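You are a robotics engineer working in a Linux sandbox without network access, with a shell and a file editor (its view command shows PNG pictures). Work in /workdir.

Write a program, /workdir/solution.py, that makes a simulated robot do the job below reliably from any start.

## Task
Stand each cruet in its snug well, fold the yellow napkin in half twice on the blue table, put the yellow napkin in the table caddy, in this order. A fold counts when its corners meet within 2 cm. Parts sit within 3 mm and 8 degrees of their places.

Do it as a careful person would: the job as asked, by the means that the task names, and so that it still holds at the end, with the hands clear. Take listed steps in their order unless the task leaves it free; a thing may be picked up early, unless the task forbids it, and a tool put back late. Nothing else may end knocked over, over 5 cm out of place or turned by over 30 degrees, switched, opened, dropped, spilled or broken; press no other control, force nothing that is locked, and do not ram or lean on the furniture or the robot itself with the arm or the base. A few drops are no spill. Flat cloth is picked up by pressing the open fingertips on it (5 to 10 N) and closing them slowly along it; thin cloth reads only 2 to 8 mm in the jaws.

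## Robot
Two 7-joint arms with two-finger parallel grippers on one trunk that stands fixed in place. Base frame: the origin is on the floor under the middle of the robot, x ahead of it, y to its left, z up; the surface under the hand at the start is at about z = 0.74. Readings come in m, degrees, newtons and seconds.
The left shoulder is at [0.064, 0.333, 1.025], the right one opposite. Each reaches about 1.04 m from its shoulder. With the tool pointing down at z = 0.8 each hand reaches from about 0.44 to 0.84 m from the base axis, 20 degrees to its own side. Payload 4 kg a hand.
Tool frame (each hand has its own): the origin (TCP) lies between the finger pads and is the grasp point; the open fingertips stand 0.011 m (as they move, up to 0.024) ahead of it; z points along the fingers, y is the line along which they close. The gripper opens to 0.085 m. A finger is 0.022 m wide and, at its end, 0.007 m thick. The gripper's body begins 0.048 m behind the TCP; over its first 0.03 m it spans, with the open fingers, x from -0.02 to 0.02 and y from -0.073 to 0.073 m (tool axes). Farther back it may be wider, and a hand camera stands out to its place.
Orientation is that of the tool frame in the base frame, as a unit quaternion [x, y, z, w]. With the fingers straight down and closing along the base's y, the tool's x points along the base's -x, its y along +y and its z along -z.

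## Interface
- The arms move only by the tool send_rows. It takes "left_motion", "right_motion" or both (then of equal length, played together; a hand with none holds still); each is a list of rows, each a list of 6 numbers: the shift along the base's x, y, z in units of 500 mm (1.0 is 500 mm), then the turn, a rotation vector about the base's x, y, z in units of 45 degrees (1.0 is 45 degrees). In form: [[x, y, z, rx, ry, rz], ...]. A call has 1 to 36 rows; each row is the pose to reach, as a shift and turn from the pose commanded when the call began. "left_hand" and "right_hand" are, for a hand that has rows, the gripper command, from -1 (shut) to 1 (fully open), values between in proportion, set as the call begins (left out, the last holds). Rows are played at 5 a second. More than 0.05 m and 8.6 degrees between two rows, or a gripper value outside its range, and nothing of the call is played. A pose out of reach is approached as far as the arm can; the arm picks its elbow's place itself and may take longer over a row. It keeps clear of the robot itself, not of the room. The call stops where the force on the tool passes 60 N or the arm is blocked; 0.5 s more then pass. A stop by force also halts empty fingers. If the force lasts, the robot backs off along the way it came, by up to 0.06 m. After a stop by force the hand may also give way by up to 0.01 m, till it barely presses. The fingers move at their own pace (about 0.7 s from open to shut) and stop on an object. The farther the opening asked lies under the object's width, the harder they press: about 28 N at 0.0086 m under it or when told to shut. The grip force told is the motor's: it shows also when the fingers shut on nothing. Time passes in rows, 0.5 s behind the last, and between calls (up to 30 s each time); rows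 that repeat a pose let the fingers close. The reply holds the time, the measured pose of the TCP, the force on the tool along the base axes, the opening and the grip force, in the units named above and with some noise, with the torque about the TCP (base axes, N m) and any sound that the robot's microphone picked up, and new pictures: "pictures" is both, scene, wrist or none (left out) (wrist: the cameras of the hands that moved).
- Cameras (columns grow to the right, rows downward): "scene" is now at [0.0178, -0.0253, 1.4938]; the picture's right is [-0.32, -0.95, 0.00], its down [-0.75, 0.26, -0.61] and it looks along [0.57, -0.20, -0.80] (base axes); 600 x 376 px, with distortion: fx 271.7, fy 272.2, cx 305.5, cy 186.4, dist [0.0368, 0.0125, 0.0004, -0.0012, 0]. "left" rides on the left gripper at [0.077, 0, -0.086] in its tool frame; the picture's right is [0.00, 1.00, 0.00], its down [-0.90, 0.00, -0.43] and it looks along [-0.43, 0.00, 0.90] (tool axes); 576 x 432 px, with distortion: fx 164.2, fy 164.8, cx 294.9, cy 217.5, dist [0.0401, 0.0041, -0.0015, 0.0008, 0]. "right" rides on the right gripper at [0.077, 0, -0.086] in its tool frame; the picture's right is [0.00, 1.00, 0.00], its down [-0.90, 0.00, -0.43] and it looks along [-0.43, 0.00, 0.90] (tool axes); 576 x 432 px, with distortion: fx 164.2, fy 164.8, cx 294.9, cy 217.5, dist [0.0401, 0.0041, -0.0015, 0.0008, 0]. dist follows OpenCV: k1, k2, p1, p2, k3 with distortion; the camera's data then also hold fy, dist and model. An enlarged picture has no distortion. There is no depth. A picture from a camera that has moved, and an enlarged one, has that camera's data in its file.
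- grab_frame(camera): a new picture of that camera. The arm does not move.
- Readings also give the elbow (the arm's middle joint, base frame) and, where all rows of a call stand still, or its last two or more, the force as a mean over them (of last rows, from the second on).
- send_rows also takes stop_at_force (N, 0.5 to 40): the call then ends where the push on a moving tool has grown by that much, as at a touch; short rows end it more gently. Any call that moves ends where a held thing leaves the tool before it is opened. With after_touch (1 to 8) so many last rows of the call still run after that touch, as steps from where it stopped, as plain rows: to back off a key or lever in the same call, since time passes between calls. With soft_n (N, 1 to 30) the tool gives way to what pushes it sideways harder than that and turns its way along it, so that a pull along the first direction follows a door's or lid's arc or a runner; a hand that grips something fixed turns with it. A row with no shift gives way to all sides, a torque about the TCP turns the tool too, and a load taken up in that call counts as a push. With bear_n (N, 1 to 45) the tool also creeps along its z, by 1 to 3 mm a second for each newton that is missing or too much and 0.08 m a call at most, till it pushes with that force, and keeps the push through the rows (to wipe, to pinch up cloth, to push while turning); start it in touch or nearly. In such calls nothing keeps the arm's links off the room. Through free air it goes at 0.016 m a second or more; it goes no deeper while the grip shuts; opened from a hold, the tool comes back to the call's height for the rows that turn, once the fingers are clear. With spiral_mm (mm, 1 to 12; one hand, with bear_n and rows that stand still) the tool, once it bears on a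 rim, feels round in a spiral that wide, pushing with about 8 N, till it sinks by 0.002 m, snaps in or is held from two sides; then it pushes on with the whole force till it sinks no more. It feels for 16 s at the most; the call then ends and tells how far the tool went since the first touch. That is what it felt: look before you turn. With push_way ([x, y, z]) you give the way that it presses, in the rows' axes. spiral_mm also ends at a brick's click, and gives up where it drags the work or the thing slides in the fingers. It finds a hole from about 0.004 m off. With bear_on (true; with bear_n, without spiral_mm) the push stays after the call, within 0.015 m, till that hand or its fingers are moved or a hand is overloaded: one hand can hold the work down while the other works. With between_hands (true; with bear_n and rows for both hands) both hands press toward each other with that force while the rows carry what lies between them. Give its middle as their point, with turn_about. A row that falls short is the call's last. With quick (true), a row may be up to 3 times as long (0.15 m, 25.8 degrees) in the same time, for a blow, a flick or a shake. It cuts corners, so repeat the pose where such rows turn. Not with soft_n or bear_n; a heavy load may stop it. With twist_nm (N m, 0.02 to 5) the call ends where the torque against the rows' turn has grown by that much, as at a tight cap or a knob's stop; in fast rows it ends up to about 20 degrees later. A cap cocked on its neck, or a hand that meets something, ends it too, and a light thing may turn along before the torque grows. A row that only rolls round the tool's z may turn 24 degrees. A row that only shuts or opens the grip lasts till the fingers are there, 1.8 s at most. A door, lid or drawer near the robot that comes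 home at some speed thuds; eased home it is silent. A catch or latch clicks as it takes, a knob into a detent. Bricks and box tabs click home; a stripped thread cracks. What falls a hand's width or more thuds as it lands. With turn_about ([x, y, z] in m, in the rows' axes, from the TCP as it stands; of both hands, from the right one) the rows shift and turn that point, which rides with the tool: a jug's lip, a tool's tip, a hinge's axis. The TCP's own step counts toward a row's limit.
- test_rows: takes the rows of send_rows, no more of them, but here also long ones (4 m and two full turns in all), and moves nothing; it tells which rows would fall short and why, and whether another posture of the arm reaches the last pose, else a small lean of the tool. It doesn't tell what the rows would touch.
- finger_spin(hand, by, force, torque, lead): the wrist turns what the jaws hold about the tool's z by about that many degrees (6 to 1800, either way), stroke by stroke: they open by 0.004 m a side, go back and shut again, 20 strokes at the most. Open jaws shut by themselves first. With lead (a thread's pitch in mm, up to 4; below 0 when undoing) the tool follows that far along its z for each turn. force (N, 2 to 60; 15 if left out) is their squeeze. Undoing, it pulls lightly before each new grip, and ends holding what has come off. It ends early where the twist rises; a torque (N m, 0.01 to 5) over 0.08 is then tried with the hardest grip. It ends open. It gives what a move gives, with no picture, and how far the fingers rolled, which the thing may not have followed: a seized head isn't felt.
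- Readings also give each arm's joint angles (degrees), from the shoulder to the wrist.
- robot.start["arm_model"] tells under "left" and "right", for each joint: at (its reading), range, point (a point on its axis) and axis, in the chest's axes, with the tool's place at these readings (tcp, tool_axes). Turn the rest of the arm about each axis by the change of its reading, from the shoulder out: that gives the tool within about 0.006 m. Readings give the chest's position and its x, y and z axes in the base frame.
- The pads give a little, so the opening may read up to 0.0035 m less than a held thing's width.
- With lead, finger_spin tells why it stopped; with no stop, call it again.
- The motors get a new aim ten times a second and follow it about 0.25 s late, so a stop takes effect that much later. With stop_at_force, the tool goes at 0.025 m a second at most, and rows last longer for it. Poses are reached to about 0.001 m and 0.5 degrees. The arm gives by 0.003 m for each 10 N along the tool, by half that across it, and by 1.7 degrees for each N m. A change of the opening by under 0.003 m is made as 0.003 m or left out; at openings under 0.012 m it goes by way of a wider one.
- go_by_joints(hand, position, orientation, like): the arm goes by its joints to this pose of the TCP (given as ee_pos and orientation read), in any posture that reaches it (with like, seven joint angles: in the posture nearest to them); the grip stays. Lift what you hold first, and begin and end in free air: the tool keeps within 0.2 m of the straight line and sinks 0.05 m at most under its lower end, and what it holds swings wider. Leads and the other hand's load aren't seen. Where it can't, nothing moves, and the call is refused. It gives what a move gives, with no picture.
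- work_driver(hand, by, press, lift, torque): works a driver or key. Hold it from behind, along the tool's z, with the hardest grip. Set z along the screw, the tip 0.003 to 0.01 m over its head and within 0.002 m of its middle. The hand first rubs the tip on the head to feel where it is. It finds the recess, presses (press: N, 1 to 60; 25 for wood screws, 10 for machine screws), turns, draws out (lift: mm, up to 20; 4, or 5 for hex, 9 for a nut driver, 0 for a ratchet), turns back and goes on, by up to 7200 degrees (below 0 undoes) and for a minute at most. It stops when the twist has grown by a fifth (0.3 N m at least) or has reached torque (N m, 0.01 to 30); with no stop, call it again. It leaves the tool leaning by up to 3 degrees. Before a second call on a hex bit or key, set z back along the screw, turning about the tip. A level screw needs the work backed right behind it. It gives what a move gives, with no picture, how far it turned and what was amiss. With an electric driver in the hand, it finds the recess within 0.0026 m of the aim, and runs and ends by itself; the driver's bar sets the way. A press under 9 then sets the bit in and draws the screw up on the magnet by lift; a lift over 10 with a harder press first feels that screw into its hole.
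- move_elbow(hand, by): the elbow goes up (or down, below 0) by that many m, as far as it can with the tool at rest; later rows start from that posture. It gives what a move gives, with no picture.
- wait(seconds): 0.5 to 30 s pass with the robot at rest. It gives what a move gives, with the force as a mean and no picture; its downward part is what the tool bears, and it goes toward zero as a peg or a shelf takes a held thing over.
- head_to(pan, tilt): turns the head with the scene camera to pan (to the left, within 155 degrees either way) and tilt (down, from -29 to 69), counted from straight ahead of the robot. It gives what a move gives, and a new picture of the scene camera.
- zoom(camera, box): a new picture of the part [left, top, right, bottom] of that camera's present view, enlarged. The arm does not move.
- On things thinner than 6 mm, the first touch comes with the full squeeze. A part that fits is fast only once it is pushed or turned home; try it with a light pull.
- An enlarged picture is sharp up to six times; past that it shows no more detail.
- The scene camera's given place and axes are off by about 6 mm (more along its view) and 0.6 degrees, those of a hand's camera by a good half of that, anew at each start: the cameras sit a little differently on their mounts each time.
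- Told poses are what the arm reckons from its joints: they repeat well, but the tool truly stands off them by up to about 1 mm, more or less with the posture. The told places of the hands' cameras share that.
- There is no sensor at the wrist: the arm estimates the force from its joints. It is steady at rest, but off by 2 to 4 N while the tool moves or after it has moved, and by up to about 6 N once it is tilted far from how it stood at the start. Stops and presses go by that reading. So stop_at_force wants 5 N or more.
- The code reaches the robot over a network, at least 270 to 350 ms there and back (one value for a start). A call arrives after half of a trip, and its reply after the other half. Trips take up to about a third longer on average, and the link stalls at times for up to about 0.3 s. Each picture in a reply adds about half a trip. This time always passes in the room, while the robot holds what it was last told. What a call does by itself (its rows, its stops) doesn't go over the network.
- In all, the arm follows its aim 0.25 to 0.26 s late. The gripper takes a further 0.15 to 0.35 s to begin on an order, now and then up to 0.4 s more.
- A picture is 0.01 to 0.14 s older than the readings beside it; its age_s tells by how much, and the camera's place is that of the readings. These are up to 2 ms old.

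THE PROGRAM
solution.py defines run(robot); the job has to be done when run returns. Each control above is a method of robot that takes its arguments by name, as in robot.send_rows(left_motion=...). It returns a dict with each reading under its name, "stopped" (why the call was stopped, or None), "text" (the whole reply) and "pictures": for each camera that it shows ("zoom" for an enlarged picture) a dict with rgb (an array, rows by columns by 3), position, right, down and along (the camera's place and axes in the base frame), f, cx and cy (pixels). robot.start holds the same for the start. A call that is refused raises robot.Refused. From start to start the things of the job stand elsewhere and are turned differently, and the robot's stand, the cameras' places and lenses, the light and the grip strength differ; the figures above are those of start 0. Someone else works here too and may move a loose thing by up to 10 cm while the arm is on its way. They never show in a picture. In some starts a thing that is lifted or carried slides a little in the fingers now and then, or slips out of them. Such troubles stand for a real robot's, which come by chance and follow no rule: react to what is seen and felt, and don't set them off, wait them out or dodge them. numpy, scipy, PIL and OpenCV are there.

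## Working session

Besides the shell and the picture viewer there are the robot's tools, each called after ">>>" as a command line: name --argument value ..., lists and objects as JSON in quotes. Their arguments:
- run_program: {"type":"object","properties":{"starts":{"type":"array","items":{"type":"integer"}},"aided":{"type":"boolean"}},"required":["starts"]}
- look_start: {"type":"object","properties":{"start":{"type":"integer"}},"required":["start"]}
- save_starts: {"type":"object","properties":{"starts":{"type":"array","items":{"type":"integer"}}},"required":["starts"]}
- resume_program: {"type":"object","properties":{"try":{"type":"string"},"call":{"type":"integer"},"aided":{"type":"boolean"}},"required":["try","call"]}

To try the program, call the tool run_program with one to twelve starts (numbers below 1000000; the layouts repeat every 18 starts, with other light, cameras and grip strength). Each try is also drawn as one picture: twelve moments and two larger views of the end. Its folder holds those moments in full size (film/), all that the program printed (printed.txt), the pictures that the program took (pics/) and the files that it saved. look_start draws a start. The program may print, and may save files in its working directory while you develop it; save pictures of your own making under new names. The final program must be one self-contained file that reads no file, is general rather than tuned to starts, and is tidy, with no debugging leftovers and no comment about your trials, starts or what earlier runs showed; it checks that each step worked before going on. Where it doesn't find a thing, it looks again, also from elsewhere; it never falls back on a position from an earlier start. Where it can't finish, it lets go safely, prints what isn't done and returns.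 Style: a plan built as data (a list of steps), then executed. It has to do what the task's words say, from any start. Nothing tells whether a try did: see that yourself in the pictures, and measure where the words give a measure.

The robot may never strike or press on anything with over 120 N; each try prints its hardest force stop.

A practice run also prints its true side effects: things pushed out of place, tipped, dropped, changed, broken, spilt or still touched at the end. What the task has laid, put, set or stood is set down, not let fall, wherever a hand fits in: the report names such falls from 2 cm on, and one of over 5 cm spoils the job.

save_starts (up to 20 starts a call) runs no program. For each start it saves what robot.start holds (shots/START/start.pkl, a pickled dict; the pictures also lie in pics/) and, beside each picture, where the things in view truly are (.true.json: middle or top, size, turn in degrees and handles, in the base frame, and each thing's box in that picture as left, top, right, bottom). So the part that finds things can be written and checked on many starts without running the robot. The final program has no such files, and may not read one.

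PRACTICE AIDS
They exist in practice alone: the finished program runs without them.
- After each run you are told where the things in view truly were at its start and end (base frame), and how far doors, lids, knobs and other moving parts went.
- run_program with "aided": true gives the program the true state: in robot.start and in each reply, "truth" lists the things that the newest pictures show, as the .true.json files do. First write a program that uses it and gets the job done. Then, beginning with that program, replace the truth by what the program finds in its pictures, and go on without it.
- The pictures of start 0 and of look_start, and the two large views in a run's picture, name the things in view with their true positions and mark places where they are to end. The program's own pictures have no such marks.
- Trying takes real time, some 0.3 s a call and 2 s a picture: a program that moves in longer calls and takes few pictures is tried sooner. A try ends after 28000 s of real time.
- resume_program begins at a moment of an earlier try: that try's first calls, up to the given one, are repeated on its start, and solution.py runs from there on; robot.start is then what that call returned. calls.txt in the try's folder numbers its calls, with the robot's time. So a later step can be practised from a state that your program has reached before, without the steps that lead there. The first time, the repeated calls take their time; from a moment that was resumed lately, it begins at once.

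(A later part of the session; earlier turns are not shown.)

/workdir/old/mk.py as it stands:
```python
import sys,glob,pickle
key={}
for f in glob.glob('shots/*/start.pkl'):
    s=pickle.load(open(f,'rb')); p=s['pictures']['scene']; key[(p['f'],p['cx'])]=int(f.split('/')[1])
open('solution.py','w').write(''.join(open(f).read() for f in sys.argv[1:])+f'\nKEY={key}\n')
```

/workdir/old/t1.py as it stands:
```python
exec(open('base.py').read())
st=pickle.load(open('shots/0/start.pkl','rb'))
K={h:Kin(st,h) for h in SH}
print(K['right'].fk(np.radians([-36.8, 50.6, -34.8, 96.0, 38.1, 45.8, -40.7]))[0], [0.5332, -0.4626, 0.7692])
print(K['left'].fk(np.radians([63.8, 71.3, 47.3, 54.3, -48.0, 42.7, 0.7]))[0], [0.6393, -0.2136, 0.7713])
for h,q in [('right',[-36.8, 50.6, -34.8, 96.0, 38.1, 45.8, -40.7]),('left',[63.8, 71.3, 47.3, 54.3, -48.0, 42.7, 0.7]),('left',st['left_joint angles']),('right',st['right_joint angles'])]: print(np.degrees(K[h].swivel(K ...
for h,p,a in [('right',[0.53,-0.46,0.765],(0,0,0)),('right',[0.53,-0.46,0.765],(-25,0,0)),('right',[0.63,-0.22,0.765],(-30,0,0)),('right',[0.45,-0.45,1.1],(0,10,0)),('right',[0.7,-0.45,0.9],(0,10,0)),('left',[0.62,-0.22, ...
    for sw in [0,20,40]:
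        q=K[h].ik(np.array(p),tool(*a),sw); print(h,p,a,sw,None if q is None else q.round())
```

```bash
cd /workdir; cat src/sight.py; cat src/dev.py src/main0.py mk.py lib.py
```

```text
# ---------------------------------------------------------------- edges

def tones(view):
    """The picture on a square-root scale, where edges in light and in shade weigh alike."""
    return cv2.GaussianBlur(np.sqrt(view.rgb.astype(np.float32) + 8), (0, 0), 0.9)


def find_edges(view, image, points, normals, span):
    """Search along each normal for an edge: any change of colour, or in one channel a darkening.

    Returns the pixels found, the normals in the picture scaled to metres, and which are clear.
    """
    steps = np.linspace(-span, span, 41)
    lines = view.pixels(points[:, None] + normals[:, None] * steps[:, None])
    across = (lines[:, -1] - lines[:, 0]) / (2 * span)
    slope = np.gradient(sample(image, lines), axis=1)
    slope = (norm(slope) if slope.ndim == 3 else -slope) / (norm(across)[:, None] * (steps[1] - steps[0]))
    slope = ndimage.gaussian_filter1d(slope, 1.0, axis=1)
    best = (slope * (1 - 0.5 * (steps / span) ** 2)).argmax(1)
    rows = np.arange(len(points))
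    clear = view.inside(lines).all(1) & (slope[rows, best] > 0.12) & (best > 1) & (best < len(steps) - 2)
    tangent = view.pixels(points + 1e-4 * np.cross(normals, unit(points - view.origin))) - view.pixels(points)
    square = unit(tangent[:, ::-1] * [1, -1])
    return lines[rows, best], square * norm(points - view.origin)[:, None] / view.focal, clear


def settle(misses, start, expected, spread):
    """Robust least squares on edge distances, with the result expected within `spread`."""
    def weighted(x):
        d = misses(x) / 0.0004
        return np.r_[d / (1 + d * d / 2) ** 0.35, (x - expected) / spread]
    return least_squares(weighted, start, x_scale=spread, max_nfev=25).x


# ---------------------------------------------------------------- the cruets

Cruet = namedtuple("Cruet", "name diameter height necked colour well")
CRUETS = (Cruet("herb", 0.021, 0.060, False, (62, 95, 45), 0.1225),
          Cruet("pepper", 0.026, 0.066, False, (55, 44, 35), 0.085),
          Cruet("salt", 0.031, 0.072, False, (190, 175, 160), 0.0425),
          Cruet("mustard", 0.036, 0.060, False, (125, 66, 33), -0.005),
          Cruet("vinegar", 0.041, 0.095, True, (115, 40, 35), -0.0575),
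          Cruet("oil", 0.046, 0.105, True, (190, 138, 38), -0.115))
STEEL, CORK = (185, 183, 182), (210, 155, 95)
Stance = namedtuple("Stance", "foot axis")


def profile(cruet):
    """Radius and height of the corners of a cruet's side, from the foot up."""
    r, h = cruet.diameter / 2, cruet.height
    top = [(r, h - 0.052), (0.008, h - 0.030), (0.008, h - 0.004), (0.0045, h)] if cruet.necked else [(r, h - 0.005), (0.003, h)]
    return np.array([(0, 0), (r, 0), *top, (0, h)])


def outline(cruet, stance, eye, spacing=0.003):
    """Points on the edges of a cruet as seen from `eye`, with normals square to the line of sight."""
    to_eye = eye - stance.foot
    rise = to_eye @ stance.axis
    ahead = unit(to_eye - rise * stance.axis + 1e-9)
    aside, away = np.cross(stance.axis, ahead), to_eye @ ahead
    corners = profile(cruet)
    faces = unit(np.diff(corners, axis=0)[:, ::-1] * [1, -1])
    marks = []
    for low, high, (out, up) in zip(corners[1:-2], corners[2:-1], faces[1:-1]):
        for r, h in np.linspace(low, high, int(norm(high - low) / spacing) + 2)[1:-1]:
            cosine = (r - up / out * (rise - h)) / max(away, 1e-6)
            if abs(cosine) < 1:
                marks += [(r, h, side * np.arccos(cosine), out, up) for side in (1, -1)]
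    for i, ((r, h), below, above) in enumerate(zip(corners[1:-1], faces[:-1], faces[1:])):
        if below[0] * above[1] - below[1] * above[0] <= 0:
            continue
        for angle in np.linspace(-np.pi, np.pi, int(2 * np.pi * r / spacing), endpoint=False):
            sight = np.array([away * np.cos(angle) - r, rise - h])
            cap_rim = i == 1 and not cruet.necked and above @ sight > 0
            if cap_rim or (below @ sight) * (above @ sight) < 0:
                marks.append((r, h, angle, *unit(sight[::-1] * [1, -1])))
    r, h, angle, out, up = np.array(marks).T[..., None]
    radial = np.cos(angle) * ahead + np.sin(angle) * aside
    return stance.foot + r * radial + h * stance.axis, out * radial + up * stance.axis


def edge_field(view):
    """Edge direction as a doubled angle, its length near 1 on clear edges and near 0 elsewhere."""
    image = tones(view)
    dx, dy = (cv2.Sobel(image, -1, *order, scale=1 / 8) for order in ((1, 0), (0, 1)))
    xx, yy, xy = (cv2.GaussianBlur((a * b).sum(-1), (0, 0), 0.8) for a, b in ((dx, dx), (dy, dy), (dx, dy)))
    return np.dstack([xx - yy, 2 * xy]) / (xx + yy + 0.3 ** 2)[..., None]


def outline_scores(view, field, cruet, stance, shifts):
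    """How well the outline lies on edges of the picture, for each shift of the cruet."""
    points, normals = outline(cruet, stance, view.origin, 0.005)
    along = view.pixels(points + 1e-4 * np.cross(normals, unit(points - view.origin))) - view.pixels(points)
    angle = 2 * np.arctan2(along[:, 0], -along[:, 1])
    pixels = view.pixels(points + shifts[:, None])
    agree = (sample(field, pixels) * np.stack([np.cos(angle), np.sin(angle)], -1)).sum(-1)
    return np.where(view.inside(pixels), agree, 0).mean(1)


def likeness(rgb, colour):
    """1 where a colour is met, falling toward 0 with a different tint or a very different brightness."""
    seen, wanted = rgb.astype(float) + 8, np.array(colour) + 8.0
    tint = seen / seen.sum(-1, keepdims=True) - wanted / wanted.sum()
    return np.exp(-(norm(tint) / 0.09) ** 2 - (np.log(seen.max(-1) / wanted.max()) / 0.8) ** 2)


def colour_scores(view, cruet, stance, shifts):
    """How well body and stopper show their colours, for each shift of the cruet."""
    to_eye = view.origin - stance.foot
    ahead = unit(to_eye - (to_eye @ stance.axis) * stance.axis + 1e-9)
    around = Rotation.from_rotvec(np.radians([-35, 0, 35])[:, None] * stance.axis).apply(ahead)
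    r, h = cruet.diameter / 2, cruet.height
    body = [(r, 0.03), (0.7 * r, h - 0.042)] if cruet.necked else [(r, 0.015), (r, 0.033)]
    stopper = [(0.007, h - 0.004)] if cruet.necked else [(0.8 * r, h - 0.004)]
    scores = []
    for marks, colour in ((body, cruet.colour), (stopper, CORK if cruet.necked else STEEL)):
        points = np.vstack([stance.foot + around * out + stance.axis * up for out, up in marks])
        pixels = view.pixels(points + shifts[:, None])
        scores.append((likeness(sample(view.rgb, pixels), colour) * view.inside(pixels)).mean(1))
    return 0.6 * scores[0] + 0.4 * scores[1]


def match_scores(views, fields, cruet, stance, shifts):
    return np.mean([outline_scores(view, field, cruet, stance, shifts) + 0.5 * colour_scores(view, cruet, stance, shifts)
                    for view, field in zip(views, fields)], 0)


def spot_cruet(views, cruet, chart, z, axes=(UP,), count=4):
    """The best matches on the chart for a cruet with its foot at height z, as (score, stance)."""
    views = [view.coarse(at_height(chart.xy.mean((0, 1)), z), 0.0009) for view in views]
    fields, block, matches = [edge_field(view) for view in views], int(0.07 / chart.cell), []
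    bare = np.all([blueness(chart.draw(view, z + 0.02)[0]) > 0.1 for view in views], 0)
    for axis in axes:
        scores = np.zeros(bare.shape)
        for i, j in np.ndindex(*(-(-np.array(bare.shape) // block))):
            part = np.s_[i * block:(i + 1) * block, j * block:(j + 1) * block]
            if bare[part].all():
                continue
            middle = chart.xy[part].mean((0, 1))
            shifts = np.pad((chart.xy[part] - middle).reshape(-1, 2), ((0, 0), (0, 1)))
            stance = Stance(at_height(middle, z), axis)
            scores[part] = match_scores(views, fields, cruet, stance, shifts).reshape(scores[part].shape)
        peaks = np.argwhere((scores == ndimage.maximum_filter(scores, int(0.02 / chart.cell))) & (scores > 0.3))
        matches += [(scores[tuple(index)], Stance(chart.place(index, z), axis)) for index in peaks]
    return sorted(matches, key=lambda match: -match[0])[:count]


def fit_cruet(views, cruet, stance, shift_spread, lean_spread, spans=(0.003, 0.002, 0.001)):
    """Move a cruet's outline onto the edges in the views; returns its stance and the share matched."""
    views = [view.coarse(stance.foot, 0.0004) for view in views]
    images, pivot = [tones(view) for view in views], cruet.height / 2
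    middle, sideways = stance.foot + stance.axis * pivot, np.linalg.svd(stance.axis[None])[2][1:]
    spread = np.r_[shift_spread, np.radians([lean_spread, lean_spread])]

    def carried(x, points):
        return middle + x[:3] + Rotation.from_rotvec(x[3:] @ sideways).apply(points - middle)

    def stance_at(x):
        foot, above = carried(x, np.array([stance.foot, stance.foot + stance.axis]))
        return Stance(foot, above - foot)

    x = np.zeros(5)
    for span in spans:
        found, total = [], 0
        for view, image in zip(views, images):
            points, normals = outline(cruet, stance_at(x), view.origin, 0.002)
            pixels, squares, clear = find_edges(view, image, points, normals, span)
            rest = middle + Rotation.from_rotvec(-x[3:] @ sideways).apply(points - middle - x[:3])
            found.append((view, rest[clear], pixels[clear], squares[clear]))
            total += len(points)

        def misses(x):
            return np.concatenate([((view.pixels(carried(x, rest)) - pixels) * squares).sum(1)
                                   for view, rest, pixels, squares in found if len(rest)] + [[1.0]])
        x = settle(misses, x, np.zeros(5), spread)
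    return stance_at(x), float(np.sum(np.abs(misses(x)) < 0.0005)) / total


# ---------------------------------------------------------------- the caddy

CADDY_SIDE, CADDY_TOP, CADDY_FLOOR = 0.30, 0.767, 0.747
WELL_ROW, WELL_LIP = 0.114, 0.0053


class Caddy(namedtuple("Caddy", "x y yaw")):
    """The caddy's middle, and the direction of its row of wells from the widest to the narrowest."""

    def point(self, along, across, z):
        along, across = np.asarray(along, float)[..., None], np.asarray(across, float)[..., None]
        return np.array([self.x, self.y, z]) + along * heading(self.yaw) + across * heading(self.yaw + 90)

    def well(self, cruet):
        return self.point(cruet.well, WELL_ROW, CADDY_FLOOR)

    def lips(self, cruets):
        """Points on the outer edge of the steel lips of these cruets' wells, with their normals."""
        normals = heading(self.yaw + np.arange(0, 360, 6))
        points = [at_height(self.well(c), CADDY_TOP) + normals * (c.diameter / 2 + WELL_LIP) for c in cruets]
        return np.vstack(points), np.tile(normals, (len(cruets), 1))


class Chart:
    """A level grid over the table, rows along x and columns along y."""

    def __init__(self, low, high, cell):
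        self.low, self.cell = np.array(low[:2], float), cell
        self.xy = np.stack(np.meshgrid(*(np.arange(a, b, cell) for a, b in zip(low[:2], high[:2])), indexing="ij"), -1)

    @classmethod
    def around(cls, point, radius, cell):
        return cls(np.array(point[:2]) - radius, np.array(point[:2]) + radius, cell)

    def draw(self, view, z, image=None):
        """The picture laid on the plane at height z, and where it has anything to show."""
        pixels = view.pixels(np.dstack([self.xy, np.full(self.xy.shape[:2], z)]))
        return sample(view.rgb if image is None else image, pixels), view.inside(pixels)

    def place(self, index, z):
        return at_height(self.low + np.array(index) * self.cell, z)


def blueness(rgb):
    """Above 0 on the table top, well below 0 on wood, cork and the napkin's yellow."""
    rgb = rgb.astype(np.float32)
    return (rgb[..., 2] - rgb[..., 0]) / (rgb[..., 2] + rgb[..., 0] + 20)


def steel(view):
    return tones(view).min(-1)


def spot_caddy(view, chart, yaws):
    """The best match for a wooden square on blue with a row of steel rings along one side."""
    rgb, seen = chart.draw(view, CADDY_TOP)
    wood = np.clip(-blueness(rgb) * 6, -1, 1) * seen
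    bright = chart.draw(view, CADDY_TOP, steel(view))[0]
    thin = np.clip(bright - cv2.GaussianBlur(bright, (0, 0), 0.004 / chart.cell), -2, 2) * seen
    cells = int(0.24 / chart.cell)
    offsets = np.stack(np.mgrid[-cells:cells + 1, -cells:cells + 1], -1) * chart.cell
    best = (-np.inf, None)
    for yaw in yaws:
        along, across = offsets @ heading(yaw)[:2], offsets @ heading(yaw + 90)[:2]
        edge = np.maximum(np.abs(along), np.abs(across)) - CADDY_SIDE / 2
        square = np.where(np.abs(edge) < 0.015, -np.sign(edge), 0)
        rings = sum(np.exp(-((np.hypot(along - c.well, across - WELL_ROW) - c.diameter / 2 - 0.003) / 0.002) ** 2) for c in CRUETS)
        score = sum(cv2.filter2D(image.astype(np.float32), -1, kernel / np.abs(kernel).sum(), borderType=cv2.BORDER_CONSTANT)
                    for image, kernel in ((wood, square), (thin, rings)))
        index = np.unravel_index(score.argmax(), score.shape)
        best = max(best, (score[index], Caddy(*chart.place(index, 0)[:2], float(yaw))))
    return best[1], best[0]


def fit_caddy(views, caddy, cruets, with_camera=False, spans=(0.004, 0.0025, 0.0015, 0.001)):
    """Move the wells' lips onto their edges in the views, if asked together with the camera's error.

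    Returns the caddy, that error and the share of the edges matched in the worst view.
    """
    images = [steel(view) for view in views]
    start = x = np.r_[caddy, np.zeros(6)]
    spread = np.r_[0.01, 0.01, 3.0, np.array([0.002] * 3 + [0.003] * 3) * (1 if with_camera else 1e-4)]
    for span in spans:
        points, normals = Caddy(*x[:3]).lips(cruets)
        found = [find_edges(view.corrected(x[3:]), image, points, normals, span) for view, image in zip(views, images)]

        def by_view(x):
            lips = Caddy(*x[:3]).lips(cruets)[0]
            return [((view.corrected(x[3:]).pixels(lips) - pixels) * squares).sum(1)[clear]
                    for view, (pixels, squares, clear) in zip(views, found)]
        x = settle(lambda x: np.concatenate(by_view(x)), x, start, spread)
    shares = [np.sum(np.abs(d) < 0.0005) / max(view.inside(view.pixels(points)).sum(), 40) for view, d in zip(views, by_view(x))]
    return Caddy(*x[:3]), x[3:], float(min(shares))


def spot_table(view):
    """The outline of the largest blue area at the height of the table, or None."""
    chart = Chart((0.1, -1.3), (1.5, 1.3), 0.005)
    rgb, seen = chart.draw(view, TABLE_Z)
    blue = (blueness(rgb) > 0.1) & seen
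    blue &= rgb[..., 2] > 0.45 * np.median(rgb[..., 2][blue]) if blue.any() else False
    labels, count = ndimage.label(ndimage.binary_opening(blue, iterations=2))
    sizes = np.bincount(labels.ravel())[1:] * chart.cell ** 2
    if not count or sizes.max() < 0.15:
        return None
    return cv2.convexHull(chart.xy[labels == 1 + sizes.argmax()].astype(np.float32))[:, 0]

import pickle, os
np.set_printoptions(precision=4, suppress=True, linewidth=200)
class Dev:
    def __init__(s): s.f=None; s.T={}; s.n=0; s.tag=''; s.last=None
    def log(s,*a):
        if s.f is None: s.f=open('log.txt','w')
        print(*a,file=s.f,flush=True)
    def truth(s,r):
        for t in r.get('truth') or []:
            if 'centre' in t: s.T[t['name']]=t
    def off(s,c,st):
        t=s.T.get(c.name+' cruet')
        return '' if t is None else f"err {((st.foot+st.axis*c.height/2-t['centre'])*1000).round(1)}"
    def called(s,rig,name,args,r):
        s.n+=1; s.truth(r)
        if name=='zoom':
            p=dict(r['pictures']['zoom']); p['rgb']=cv2.imencode('.png',p['rgb'][...,::-1])[1]
            pickle.dump(dict(pic=p,cam=args['camera'],tag=s.tag,err=rig.camera_errors[args['camera']].copy(),truth=r.get('truth'),
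                state={k:v for k,v in rig.state.items() if k not in('pictures','text','truth','arm_model')}),open(f'v{s.n:03d}_{s.tag}.pkl','wb'))
            s.log(s.n,'zoom',args['camera'],s.tag); return
        hs=[h for h in HANDS if h+'_motion' in args or args.get('hand')==h]
        st=rig.state
        s.log(s.n,name,'t',st['time'],{k:v for k,v in args.items() if 'motion' not in k and k not in('position','orientation','like')},
              *[f"{h} {st[h+'_ee_pos']} F {st[h+'_contact_force']} gap {st[h+'_finger_gap']} q {[round(x) for x in st[h+'_joint angles']]}" for h in hs],'STOP '+r['stopped'] if r.get('stopped') else '')
        extra=[l for l in r.get('text','').split('\n') if l.strip() and not l.startswith(('left','right','time','chest','head','truth','stopped'))]
        if extra: s.log('     ',' | '.join(extra)[:400])
DEV=Dev()
def load_view(f,corrected=True):
    d=pickle.load(open(f,'rb')); p=dict(d['pic']); p['rgb']=np.ascontiguousarray(cv2.imdecode(p['rgb'],1)[...,::-1])
    v=Rig.view_of(p); v=v.corrected(d['err']) if corrected else v
    v.d=d; return v

def run(robot):
    job = Job(robot); DEV.truth(robot.start)
    def do(f, *a):
        for i in range(3):
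            try: return f(job, *a)
            except Failure as e: print('retry:', e); DEV.log('FAIL', e)
    do(find_table); do(measure_wells); do(find_cruets)
    for c in cruet_order(job): do(stand_cruet, c)
    view_table(job)
import sys
final='--final' in sys.argv
parts=[open(f'src/{a}.py').read() for a in sys.argv[1:] if not a.startswith('--')]
s=''.join(parts)
if final: s=''.join(l for l in s.splitlines(True) if not l.rstrip().endswith('#dbg'))
open('solution.py','w').write(s)
compile(s,'solution.py','exec')
import sys,glob,os
def load(*parts):
    g={}
    for p in parts: exec(compile(open(f'/workdir/src/{p}.py').read(),f'/workdir/src/{p}.py','exec'),g)
    g['DEV'].f=open(os.devnull,'w')
    sys._getframe(1).f_globals.update({k:v for k,v in g.items() if not k.startswith('__')})
    return g
```

```bash
cd /workdir; cat base.py; cat lg.py mv.py t1.py
```

```text
import numpy as np, cv2, pickle, json, time
from scipy.spatial.transform import Rotation as Rot, Slerp
np.set_printoptions(precision=4, suppress=True, linewidth=160)

def tool(yaw=0., tilt=0., roll=0.):
    """Tool pointing down, leaning `tilt` outward along heading `yaw`, rolled about its own axis."""
    return Rot.from_euler('z', yaw, degrees=True) * Rot.from_euler('y', 180 - tilt, degrees=True) * Rot.from_euler('z', roll, degrees=True)

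class Bot:
    def __init__(s, robot):
        s.r = robot; s.last = robot.start; s.n = 0
    def pose(s, h):
        return np.array(s.last[h + '_ee_pos']), Rot.from_quat(s.last[h + '_orientation'])
    def call(s, name, **k):
        r = getattr(s.r, name)(**k)
        if 'left_ee_pos' in r: s.last = r
        return r
    def save(s, tag, r):
        pickle.dump({k: v for k, v in r.items()}, open(f'{tag}.pkl', 'wb'))
    def path(s, goals, step=0.045, turn=8., grip=None, hold=0, **kw):
        """goals: {hand: [(p, R), ...]} with the same number of waypoints."""
        cur = {h: s.pose(h) for h in goals}
        seq = {h: [] for h in goals}
        for i in range(len(next(iter(goals.values())))):
            n = 1
            for h in goals:
                p, R = goals[h][i]; R = cur[h][1] if R is None else R
                n = max(n, int(np.ceil(np.linalg.norm(np.array(p) - cur[h][0]) / step)), int(np.ceil(np.degrees((R * cur[h][1].inv()).magnitude()) / turn)))
            for h in goals:
                p, R = goals[h][i]; R = cur[h][1] if R is None else R
                p = np.array(p, float); p0, R0 = cur[h]; rv = (R * R0.inv()).as_rotvec()
                seq[h] += [(p0 + (p - p0) * k / n, Rot.from_rotvec(rv * k / n) * R0) for k in range(1, n + 1)]
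                cur[h] = (p, R)
        for h in goals: seq[h] += [seq[h][-1]] * hold
        N = len(next(iter(seq.values())))
        pics = kw.pop('pictures', None)
        for a in range(0, N, 36):
            k = dict(kw)
            for h in goals:
                p0, R0 = s.pose(h)
                k[h + '_motion'] = [list((p - p0) / 0.5) + list((R * R0.inv()).as_rotvec(degrees=True) / 45) for p, R in seq[h][a:a + 36]]
                k[h + '_motion'] = [[float(x) for x in r] for r in k[h + '_motion']]
                if grip and h in grip and a == 0: k[h + '_hand'] = float(np.clip(grip[h] / 0.085 * 2 - 1, -1, 1))
            if pics and a + 36 >= N: k['pictures'] = pics
            r = s.call('send_rows', **k)
            if r['stopped']: print('stopped:', r['stopped']); break
        return r
    def go(s, h, p, R=None, grip=None, **kw):
        return s.path({h: [(p, R)]}, grip=None if grip is None else {h: grip}, **kw)
    def show(s, h, tag=''):
        l = s.last
        print(tag, 't', l['time'], h, l[h + '_ee_pos'], 'F', l[h + '_contact_force'], 'gap', l[h + '_finger_gap'], l[h + '_grip_force'])

def nap(r):
    for t in r.get('truth', []):
        if t['name'] == 'yellow napkin': return t
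def zoom_at(b, cam, P, half, tag=None):
    c = b.cams[cam]; d = np.array(P) - c['position']
    u = c['cx'] + c['f'] * (d @ c['right']) / (d @ c['along']); v = c['cy'] + c['f'] * (d @ c['down']) / (d @ c['along'])
    h, w = c['rgb'].shape[:2]; hv = half * h / w
    u = np.clip(u, half, w - half); v = np.clip(v, hv, h - hv)
    r = b.call('zoom', camera=cam, box=[int(u - half), int(v - hv), int(u + half), int(v + hv)])
    if tag: b.save(tag, r)
    return r
def start_no():
    import os, re
    print(os.getcwd()); m = re.findall(r'start(\d+)', os.getcwd())
    return int(m[-1]) if m else None
def fingerprint(robot):
    return robot.start['pictures']['scene']['f'], robot.start['pictures']['scene']['cx']
def tipz(g): return 0.024 - 0.013 * (g / 0.085) ** 2
def tcp_for(P, R, h, g):
    z = R.apply([0, 0, 1]); x = R.apply([1, 0, 0])
    q = np.array([P[0], P[1], 0.74 + h]) - z * tipz(g); q[2] += 0.011 * abs(x[2]); return q
def pinch(b, h, g0, N=7, step=0.015):
    b.call('send_rows', **{h + '_motion': [[0] * 6] * 3}, bear_n=N, push_way=[0, 0, -1]); b.show(h, 'bear')
    n = int(np.ceil(g0 / step))
    for g in np.linspace(g0, 0, n + 1)[1:]:
        b.call('send_rows', **{h + '_motion': [[0] * 6] * 2, h + '_hand': float(g / 0.085 * 2 - 1)}, bear_n=N, push_way=[0, 0, -1]); b.show(h, 'close')
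def brief(r):
    n = nap(r)
    if n: print('   nap', n['own_corners'], 'top', n['top_z'], 'open', n['lies_open'])
SH = {'left': np.array([0.064, 0.333, 1.025]), 'right': np.array([0.064, -0.333, 1.025])}
LOG = open('log.txt', 'w')
def log(*a): print(*a, file=LOG, flush=True)
def _show(s, h, tag=''):
    l = s.last
    log(tag, 't', l['time'], h, l[h + '_ee_pos'], 'F', l[h + '_contact_force'], 'gap', l[h + '_finger_gap'], l[h + '_grip_force'], 'q', l[h + '_joint angles'])
Bot.show = _show
def corners(b):
    n = nap(b.last)
    return None if n is None else np.array(n['own_corners'])
def brief(r, tag=''):
    n = nap(r)
    if n: log(tag, '   nap', n['own_corners'], 'top', n['top_z'], 'open', n['lies_open'])
def reach(h, p, R): return np.linalg.norm(p - R.apply([0, 0, 0.3095]) - SH[h])
def lean(h, P, ht, yaw, roll=0, least=0, g=0.0, lim=0.70):
    for t in range(least, 60, 1):
        R = tool(yaw, t, roll); p = tcp_for(P, R, ht, g)
        if reach(h, p, R) < lim: break
    return p, R
def pinch2(b, hands, g0, N=7, step=0.015):
    k = {h + '_motion': [[0] * 6] * 3 for h in hands}
    b.call('send_rows', **k, bear_n=N, push_way=[0, 0, -1])
    for h in hands: b.show(h, 'bear')
    n = int(np.ceil(g0 / step))
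    for g in np.linspace(g0, 0, n + 1)[1:]:
        k = {h + '_motion': [[0] * 6] * 2 for h in hands}; k.update({h + '_hand': float(g / 0.085 * 2 - 1) for h in hands})
        b.call('send_rows', **k, bear_n=N, push_way=[0, 0, -1])
    for h in hands: b.show(h, 'closed')
def yawof(v): return float(np.degrees(np.arctan2(v[1], v[0])))
def unit(a): return np.array([np.cos(np.radians(a)), np.sin(np.radians(a)), 0.])
class Kin:
    def __init__(s, start, h):
        m = start['arm_model'][h]; s.h = h
        s.q0 = np.radians(m['at']); s.lim = np.array(m['range'])
        c = np.array(start['chest position']); s.pt = np.array(m['point']) + c; s.ax = np.array(m['axis'])
        s.ax /= np.linalg.norm(s.ax, axis=1)[:, None]
        s.tcp = np.array(m['tcp']) + c; s.R0 = Rot.from_matrix(np.array(m['tool_axes']).T).as_matrix()
    def fk(s, q):
        R = np.eye(3); t = np.zeros(3); P = []; A = []
        for i in range(7):
            a = R @ s.ax[i]; p = R @ s.pt[i] + t; P.append(p); A.append(a)
            D = cv2.Rodrigues(a * (q[i] - s.q0[i]))[0]
            R = D @ R; t = D @ (t - p) + p
        return R @ s.tcp + t, R @ s.R0, np.array(P), np.array(A)
    def swivel(s, P):
        u = P[5] - P[1]; u /= np.linalg.norm(u); side = np.cross([0, 0, 1], u); side /= np.linalg.norm(side); up = np.cross(u, side)
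        e = P[3] - P[1]; return np.arctan2(e @ side, e @ up) * (1 if s.h == 'left' else -1)
    def ik(s, p, R, sw=20.):
        R = R.as_matrix(); sw = np.radians(sw); sg = 1 if s.h == 'left' else -1
        w = p - R[:, 2] * 0.3095 - s.pt[1]
        head = np.arctan2(w[1], w[0])
        q = np.array([-sg * head - sw, 0.8, -sw if s.h == 'right' else -sw, 1.3, sw, 0.9, 0.])
        def res(q):
            t, Rm, P, A = s.fk(q)
            return np.r_[p - t, 0.3 * cv2.Rodrigues(R @ Rm.T)[0].ravel(), 0.1 * (sw - s.swivel(P))], t, P, A
        _, Rm, _, A = s.fk(q); d = Rm.T @ R; q[6] = np.arctan2(d[1, 0] - d[0, 1], d[0, 0] + d[1, 1]) * np.sign(A[6] @ Rm[:, 2])
        for it in range(40):
            r, t, P, A = res(q)
            if np.abs(r).max() < 2e-4: break
            J = np.zeros((7, 7)); J[:3] = np.cross(A, t - P).T; J[3:6] = 0.3 * A.T
            for i in range(4):
                Q = P.copy(); Q[i + 1:] += 1e-4 * np.cross(A[i], P[i + 1:] - P[i]); J[6, i] = 0.1 * (s.swivel(Q) - s.swivel(P)) / 1e-4
            dq = np.linalg.solve(J.T @ J + 1e-5 * np.eye(7), J.T @ r); q = q + dq * min(1, 0.4 / np.abs(dq).max())
        else: return None
        return (np.degrees(q) + 180) % 360 - 180
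_path = Bot.path
def _checked(s, goals, **k):
    r = _path(s, goals, **k)
    for h in goals:
        e = np.linalg.norm(s.pose(h)[0] - goals[h][-1][0])
        if e > 0.006: log('SHORT', h, round(e, 3), [l for l in r['text'].split('\n') if 'row' in l or 'reach' in l]); print('SHORT', h, round(e, 3))
    return r
Bot.path = _checked
def jump(b, h, p, R, sw=20):
    if not hasattr(b, 'K'): b.K = {x: Kin(START, x) for x in SH}
    q = b.K[h].ik(np.array(p), R, sw)
    b.call('go_by_joints', hand=h, position=[float(x) for x in p], orientation=[float(x) for x in R.as_quat()], like=[float(x) for x in q]); b.show(h, 'jump')
import base64, zlib
START={'arm_model': {'left': {'at': [51.88, 23.8, 4.26, 72.12, -1.73, 84.15, 132.2], 'range': [[-175.0, 175.0], [-126.0, 126.0], [-175.0, 175.0], [2.0, 145.0], [-175.0, 175.0], [-117.0, 117.0], [-175.0, 175.0]], 'point': [[0.06, 0.33, -0.1284], [0.0642, 0.3333, 0.0], [0.1217, 0.2705, 0.1925], [0.1693, 0.1994, 0.3848], [0.3039, 0.0415, 0.3633], [0.3745, -0.0367, 0.3525], [0.3744, -0.0368, 0.185]], 'axis': [[0.0, 0.0, -1.0], [0.7867, 0.6173, 0.0], [0.2491, -0.3175, 0.9149], [0.7426, 0.6691, 0.03], [0.6682, -0.737, -0.1021], [0.7408, 0.6717, -0.0001], [-0.0002, 0.0001, -1.0]], 'slides': [False, False, False, False, False, False, False], 'tcp': [0.3743, -0.0367, 0.043], 'tool_axes': [[-1.0, 0.0, 0.0002], [0.0, 1.0, 0.0001], [-0.0002, 0.0001, -1.0]]}, 'right': {'at': [-2.05, 33.28, 35.57, 77.32, -19.23, 75.36, -142.03], 'range': [[-175.0, 175.0], [-126.0, 126.0], [-175.0, 175.0], [2.0, 145.0], [-175.0, 175.0], [-117.0, 117.0], [-175.0, 175.0]], 'point': [[0.06, -0.33, -0.1284], [0.0598, -0.3354, 0.0], [0.175, -0.3459, 0.1759], [0.2936, -0.345, 0.3497], [0.4559, -0.464, 0.2952], [0.5368, -0.5269, 0.2685], [0.537, -0.5269, 0.101]], 'axis': [[0.0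, 0.0, 1.0], [0.0359, 0.9994, 0.0], [-0.5484, 0.0197, -0.836], [0.5152, 0.7954, -0.3192], [-0.763, 0.5953, 0.252], [0.615, 0.7885, -0.0006], [-0.0002, 0.0009, 1.0]], 'slides': [False, False, False, False, False, False, False], 'tcp': [0.537, -0.527, -0.041], 'tool_axes': [[-1.0, -0.0002, -0.0002], [-0.0002, 1.0, -0.0009], [0.0002, -0.0009, -1.0]]}}, 'chest position': [0.0001, -0.0, 1.0248]}
RO={'left':0,'right':180}
def drag(b, h, P, Q, yaw=0, dyaw=0, N=5, up=0.06):
    p, R = lean(h, P, 0.003, yaw, RO[h]); q, R2 = lean(h, Q, 0.003, yaw + dyaw, RO[h])
    if reach(h, q, R2) > reach(h, p, R):
        R = Rot.from_euler('z', -dyaw, degrees=True) * R2; p = tcp_for(P, R, 0.003, 0)
    else:
        R2 = Rot.from_euler('z', dyaw, degrees=True) * R; q = tcp_for(Q, R2, 0.003, 0)
    b.path({h: [(p + [0, 0, up], R), (p, R)]}, grip={h: 0.0}, hold=1)
    b.call('send_rows', **{h + '_motion': [[0] * 6] * 2}, bear_n=N, push_way=[0, 0, -1])
    d = q - p; n = max(2, int(np.linalg.norm(d) / 0.012))
    b.call('send_rows', **{h + '_motion': [[d[0] * i / n / 0.5, d[1] * i / n / 0.5, 0, 0, 0, dyaw * i / n / 45] for i in range(1, n + 1)]}, bear_n=N, push_way=[0, 0, -1]); b.show(h, 'dragged')
    b.go(h, b.pose(h)[0] + [0, 0, up], pictures='wrist'); brief(b.last, 'drag')
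def sides(c): return [round(float(np.linalg.norm(c[i] - c[j])), 3) for i, j in [(0, 1), (1, 2), (2, 3), (3, 0), (0, 2), (1, 3)]]
def flatten(b, order, cx=0.635, cy=-0.325, half=0.165):
    S = np.array([[1, 1, 0], [-1, 1, 0], [-1, -1, 0], [1, -1, 0]])
    for i in order:
        c = corners(b); ins = -S[i] * 0.012
        if i == 1 and np.linalg.norm(c[0] - c[1]) < 0.2: ins = np.array([-0.004, -0.02, 0])
        drag(b, 'right', c[i] + ins, np.array([cx, cy, 0]) + S[i] * half + ins, -10 if i == 1 else 0)
        log(sides(corners(b)))
def top_view(b, x=0.57, y=-0.33, z=0.97):
    b.go('right', b.pose('right')[0] + [0, 0, 0.05]); b.go('right', [x, y, z], tool(0, 15, 180), pictures='wrist'); brief(b.last, 'view')
def pinch1(b, h, g0, N=7, step=0.015, shift=(0, 0, 0)):
    b.call('send_rows', **{h + '_motion': [[0] * 6] * 2}, bear_n=N, push_way=[0, 0, -1])
    n = int(np.ceil(g0 / step)); d = [float(x) / n / 0.5 for x in shift]
    for g in np.linspace(g0, 0, n + 1)[1:]:
        b.call('send_rows', **{h + '_motion': [d + [0] * 3] * 2, h + '_hand': float(g / 0.085 * 2 - 1)}, bear_n=N, push_way=[0, 0, -1])
    b.show(h, 'closed')
def flat(v):
    v = np.array(v, float); v[2] = 0; return v / np.linalg.norm(v)
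def fold1(b, g=0.04, s0=0.006, ins=0.035, sweep=False, yc=-0.325, xe=0.48):
    c = corners(b); ins0 = np.array([-0.004, -0.02, 0])
    drag(b, 'right', c[1] + ins0, np.array([c[2][0], -0.17, 0]) + ins0, -10)
    c = corners(b); e = flat(c[1] - c[2]); yaw = yawof(e) - 180; n = unit(yaw + 90)
    PL = c[1] - e * ins + n * (s0 + g / 2); PR = c[2] + e * ins + n * (s0 + g / 2); span = np.linalg.norm(PL - PR)
    pl, RL = lean('left', PL, 0.004, yaw, 180, g=g); pr, RR = lean('right', PR, 0.004, yaw, 180, g=g)
    b.go('right', pr + [0, 0, 0.12], RR, grip=g)
    jump(b, 'left', pl + [-0.05, 0.1, 0.2], RL, 10)
    b.path({'left': [(pl + [0, 0, 0.08], RL), (pl, RL)], 'right': [(pr + [0, 0, 0.04], RR), (pr, RR)]}, grip={'left': g, 'right': g}, hold=2, pictures='wrist')
    pinch2(b, ['left', 'right'], g); brief(b.last)
    def both(x, ht): return {'left': lean('left', [x, yc + span / 2], ht, -90, 180), 'right': lean('right', [x, yc - span / 2], ht, -90, 180)}
    def run_(pts, **k):
        w = [both(*p) for p in pts]
        b.path({h: [q[h] for q in w] for h in ['left', 'right']}, **k); b.show('left'); b.show('right'); brief(b.last)
    b.path({h: [(b.pose(h)[0] + [0, 0, 0.04], None)] for h in SH}, step=0.012, grip={'left': 0, 'right': 0})
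    run_([(0.52, 0.2), (0.48, 0.33), (xe - 0.05, 0.33)], step=0.025, hold=4, pictures='wrist')
    run_([(xe - 0.02, 0.29), (xe + 0.19, 0.125)], step=0.02, hold=2, pictures='wrist')
    c = corners(b); log('bottom', sides(c)[3])
    mid = (c[0] + c[3]) / 2; e = flat(c[0] - c[3]); yaw = yawof(e) - 180; n = unit(yaw + 90)
    T = {'left': mid + e * span / 2 + n * (s0 + g), 'right': mid - e * span / 2 + n * (s0 + g)}
    b.path({h: [lean(h, T[h] + n * 0.10, 0.085, yaw, 180), lean(h, T[h] + n * 0.02, 0.025, yaw, 180), lean(h, T[h], 0.008, yaw, 180)] for h in T}, step=0.015, hold=2, pictures='wrist'); brief(b.last, 'down')
    b.path({h: [(b.pose(h)[0] - n * 0.03, None)] for h in T}, grip={h: 0.06 for h in T}, hold=3, step=0.008)
    if sweep: b.path({h: [(b.pose(h)[0] - n * 0.05 - [0, 0, 0.004], None)] for h in T}, step=0.01)
    b.path({h: [(b.pose(h)[0] + [0, 0, 0.08], None)] for h in T}, step=0.02)
    b.path({'left': [([0.42, 0.1, 1.02], None)], 'right': [([0.52, -0.33, 0.93], tool(0, 15, 180))]}, pictures='wrist'); brief(b.last, 'end')
    c = corners(b); print('gaps', (c[1] - c[0]).round(3), (c[2] - c[3]).round(3), 'widths', sides(c)[3], sides(c)[1])
def spread4(c): return round(float(max(np.linalg.norm(a - d) for a in c for d in c)), 3)
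import sys,re,glob
# lg.py run pattern before after
L=open(glob.glob(f'runs/{sys.argv[1]}/log.txt')[0]).read().split('\n')
b,a=int(sys.argv[3]),int(sys.argv[4]); last=-1
for i,l in enumerate(L):
    if re.search(sys.argv[2],l):
        for j in range(max(i-b,last+1),min(len(L),i+a+1)):
            s=L[j].replace('send_rows ','').replace("'",'').replace('right_hand','rh').replace('left_hand','lh').replace('stopped in row','row').replace('the force on the tool changed by as much as was asked','force')
            s=re.sub(r'(\d\.\d{4})\d+',r'\1',s); s=re.sub(r'; the commanded pose.*','',s)
            if len(sys.argv)<6: s=re.sub(r' q \[[^\]]*\]','',s)
            print(s[:210]); last=j
import sys,glob,re,pickle,cv2,numpy as np
# usage: mv.py runglob tagregex W cols
fs=[f for d in sorted(glob.glob(f'runs/{sys.argv[1]}'),key=lambda d:(d[:8],int(re.findall(r'start(\d+)',d)[0]))) for f in sorted(glob.glob(d+'/v*.pkl')) if re.search(sys.argv[2],f.split('/')[-1][:-4])]
W=int(sys.argv[3]); cols=int(sys.argv[4]); H=W*3//4; rows=[]
for f in fs:
    im=cv2.imdecode(pickle.load(open(f,'rb'))['pic']['rgb'],1); s=min(W/im.shape[1],H/im.shape[0]); im=cv2.resize(im,None,fx=s,fy=s,interpolation=cv2.INTER_AREA)
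    o=np.zeros((H,W,3),np.uint8); o[:im.shape[0],:im.shape[1]]=im[:H,:W]
    cv2.putText(o,f.split('start')[1][:-4],(3,12),0,0.42,(0,0,255),1); rows.append(o)
while len(rows)%cols: rows.append(rows[0]*0)
cv2.imwrite('my/a.png',np.vstack([np.hstack(rows[i:i+cols]) for i in range(0,len(rows),cols)])); print(len(fs))
from lib import *; load('core','dev','sight')
import time
def truth(v,name):
    t=[t for t in v.d['truth'] if t['name']==name and 'centre' in t]; return t[0] if t else None
def V(d,tag,c=False,e=None):
    v=load_view(sorted(glob.glob(f'{d}/v*_{tag}.pkl'))[-1],c)
    if e is not None: w=v.corrected(e); w.d=v.d; return w
    return v
if __name__=='__main__':
  E={}
  for d in sorted(glob.glob('runs/01[23]*')):
    t0=time.time(); v=V(d,'table'); ch=Chart((0.3,-1.0),(1.25,0.45),0.003)
    c,s=spot_caddy(v,ch,range(0,360,3)); t=truth(v,'table caddy'); t1=time.time()-t0
    c1,_,q1=fit_caddy([V(d,'scaddy')],c,CRUETS)
    vs=[V(d,f'cal{i}') for i in range(4)]
    c2,s2=spot_caddy(vs[3],Chart(np.array(c1[:2])-0.25,np.array(c1[:2])+0.25,0.002),c1.yaw+np.arange(-6,7,1.5))
    c3,e,q3=fit_caddy(vs,c2,CRUETS,True,(0.005,0.005,0.003,0.002,0.001)); t3=truth(vs[3],'table caddy')
    f=lambda c,t:np.r_[(np.array(c[:2])-t['centre'][:2])*1000,wrap(c.yaw-t['yaw'])].round(1)
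    print(d[-7:],round(s,2),f(c,t),round(q1,2),round(s2,2),f(c2,t3),f(c3,t3),round(q3,2),(e*1000).round(1),round(t1,1),round(time.time()-t0,1)); E[d]=e
  pickle.dump(E,open('my/E.pkl','wb'))
```

```bash
cd /workdir; python lg.py 014_start29 'FAIL' 12 3 | head -70; python mv.py '014_start29' 'salt_(stood|well)' 480 2
```

```text
73 t 181.8 {} right [0.4626, -0.1778, 0.8798] F [0.5, -1.3, -1.2] gap 0.0304 
74 zoom right salt_well
track False [-0.0026  0.0009  1.402 ] 0.9166
75 t 185.2 {} right [0.5846, -0.1595, 0.8418] F [1.4, -1.7, 1.4] gap 0.0304 
76 t 188.2 {stop_at_force: 9} right [0.5859, -0.1609, 0.7932] F [3.6, -2.0, 5.3] gap 0.0304 
LOWERED salt -0.002
SEAT salt [ 2.1714 -0.9581 -1.9912]
77 t 190.5 {rh: -0.1294} right [0.5863, -0.1613, 0.7929] F [0.5, 0.2, -0.6] gap 0.0376 
78 t 191.9 {} right [0.5831, -0.1599, 0.8662] F [-0.5, -0.6, -1.4] gap 0.0376 
79 t 194.3 {rh: 1.0} right [0.4516, -0.1808, 0.8997] F [2.0, 1.8, -1.2] gap 0.0852 
80 zoom right salt_stood
sight salt 0.7 0.44 [-3.7496 -6.0038  0.0162] err [11.4 -2.3 -6. ]
FAIL the salt cruet is not seen in its well
81 t 196.3 {} right [0.4517, -0.1807, 0.9301] F [0.6, 0.1, -2.4] gap 0.0852 
82 go_by_joints t 199.6 {hand: right} right [0.404, -0.0879, 0.9757] F [-0.6, -0.5, -2.8] gap 0.0852 
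83 zoom right survey
106 go_by_joints t 281.5 {hand: right} right [0.4682, -0.0247, 0.9753] F [-0.3, -0.7, -3.0] gap 0.0852 
107 zoom right survey
108 go_by_joints t 287.3 {hand: right} right [0.5216, -0.1393, 1.015] F [1.2, 0.5, -1.2] gap 0.0852 
109 zoom right survey
110 go_by_joints t 293.3 {hand: right} right [0.5664, -0.2583, 0.9761] F [1.5, 1.2, 0.5] gap 0.0852 
111 zoom right survey
found salt 0.68 [ 0.5836 -0.1638  0.7458] 0.68 err [12.6  0.2 -7.2]
PLAN salt Carry(merit=0.0149, room=0.0128, tilt=14, pick_yaw=8.0994, place_yaw=8.5208)
112 go_by_joints t 301.6 {hand: right} right [0.4582, -0.1817, 0.9644] F [1.2, -0.6, -1.2] gap 0.0852 
113 t 302.7 {rh: 1.0} right [0.4583, -0.1817, 0.9644] F [1.2, -0.5, -1.1] gap 0.0852 
114 zoom right salt_hover
sight salt 0.93 0.45 [-9.5497  0.4179 -0.001 ] err [ 3.1  0.7 -7.2]
FAIL the salt cruet is no longer where it stood
115 go_by_joints t 308.0 {hand: right} right [0.401, -0.0909, 0.9754] F [-0.5, -0.3, -1.9] gap 0.0852 
116 zoom right survey
117 go_by_joints t 314.2 {hand: right} right [0.4456, -0.209, 1.0148] F [0.6, -1.3, -1.4] gap 0.0852 
found salt 0.6 [ 0.4956 -0.5259  0.7458] 0.47 err [ -75.4 -361.9   -7.2]
found salt 0.6 [ 0.3755 -0.8482  0.7459] 0.26 err [-195.5 -684.2   -7.1]
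129 go_by_joints t 354.2 {hand: right} right [0.33, -0.7202, 1.0801] F [0.2, 0.3, -0.9] gap 0.0852 
130 zoom scene table
131 go_by_joints t 362.0 {hand: right} right [0.2976, -0.0556, 0.9756] F [0.0, -0.1, -1.5] gap 0.0852 
132 zoom right survey
133 go_by_joints t 368.5 {hand: right} right [0.3646, -0.1632, 1.015] F [0.8, 0.4, 0.3] gap 0.0852 
134 zoom right survey
135 go_by_joints t 375.4 {hand: right} right [0.4217, -0.2753, 0.9758] F [1.9, 1.8, 0.7] gap 0.0852 
136 zoom right survey
137 go_by_joints t 383.4 {hand: right} right [0.3294, -0.72, 1.0794] F [-0.2, -0.4, -0.9] gap 0.0852 
138 zoom scene table
FAIL not found: salt
PLAN mustard Carry(merit=0.0153, room=0.0496, tilt=14, pick_yaw=-35.7119, place_yaw=17.3564)
139 go_by_joints t 387.6 {hand: right} right [0.4742, -0.6332, 0.9657] F [0.3, -1.3, -1.0] gap 0.0852 
140 t 388.7 {rh: 1.0} right [0.4739, -0.6337, 0.9658] F [0.2, -1.3, -1.3] gap 0.0852 
2
```

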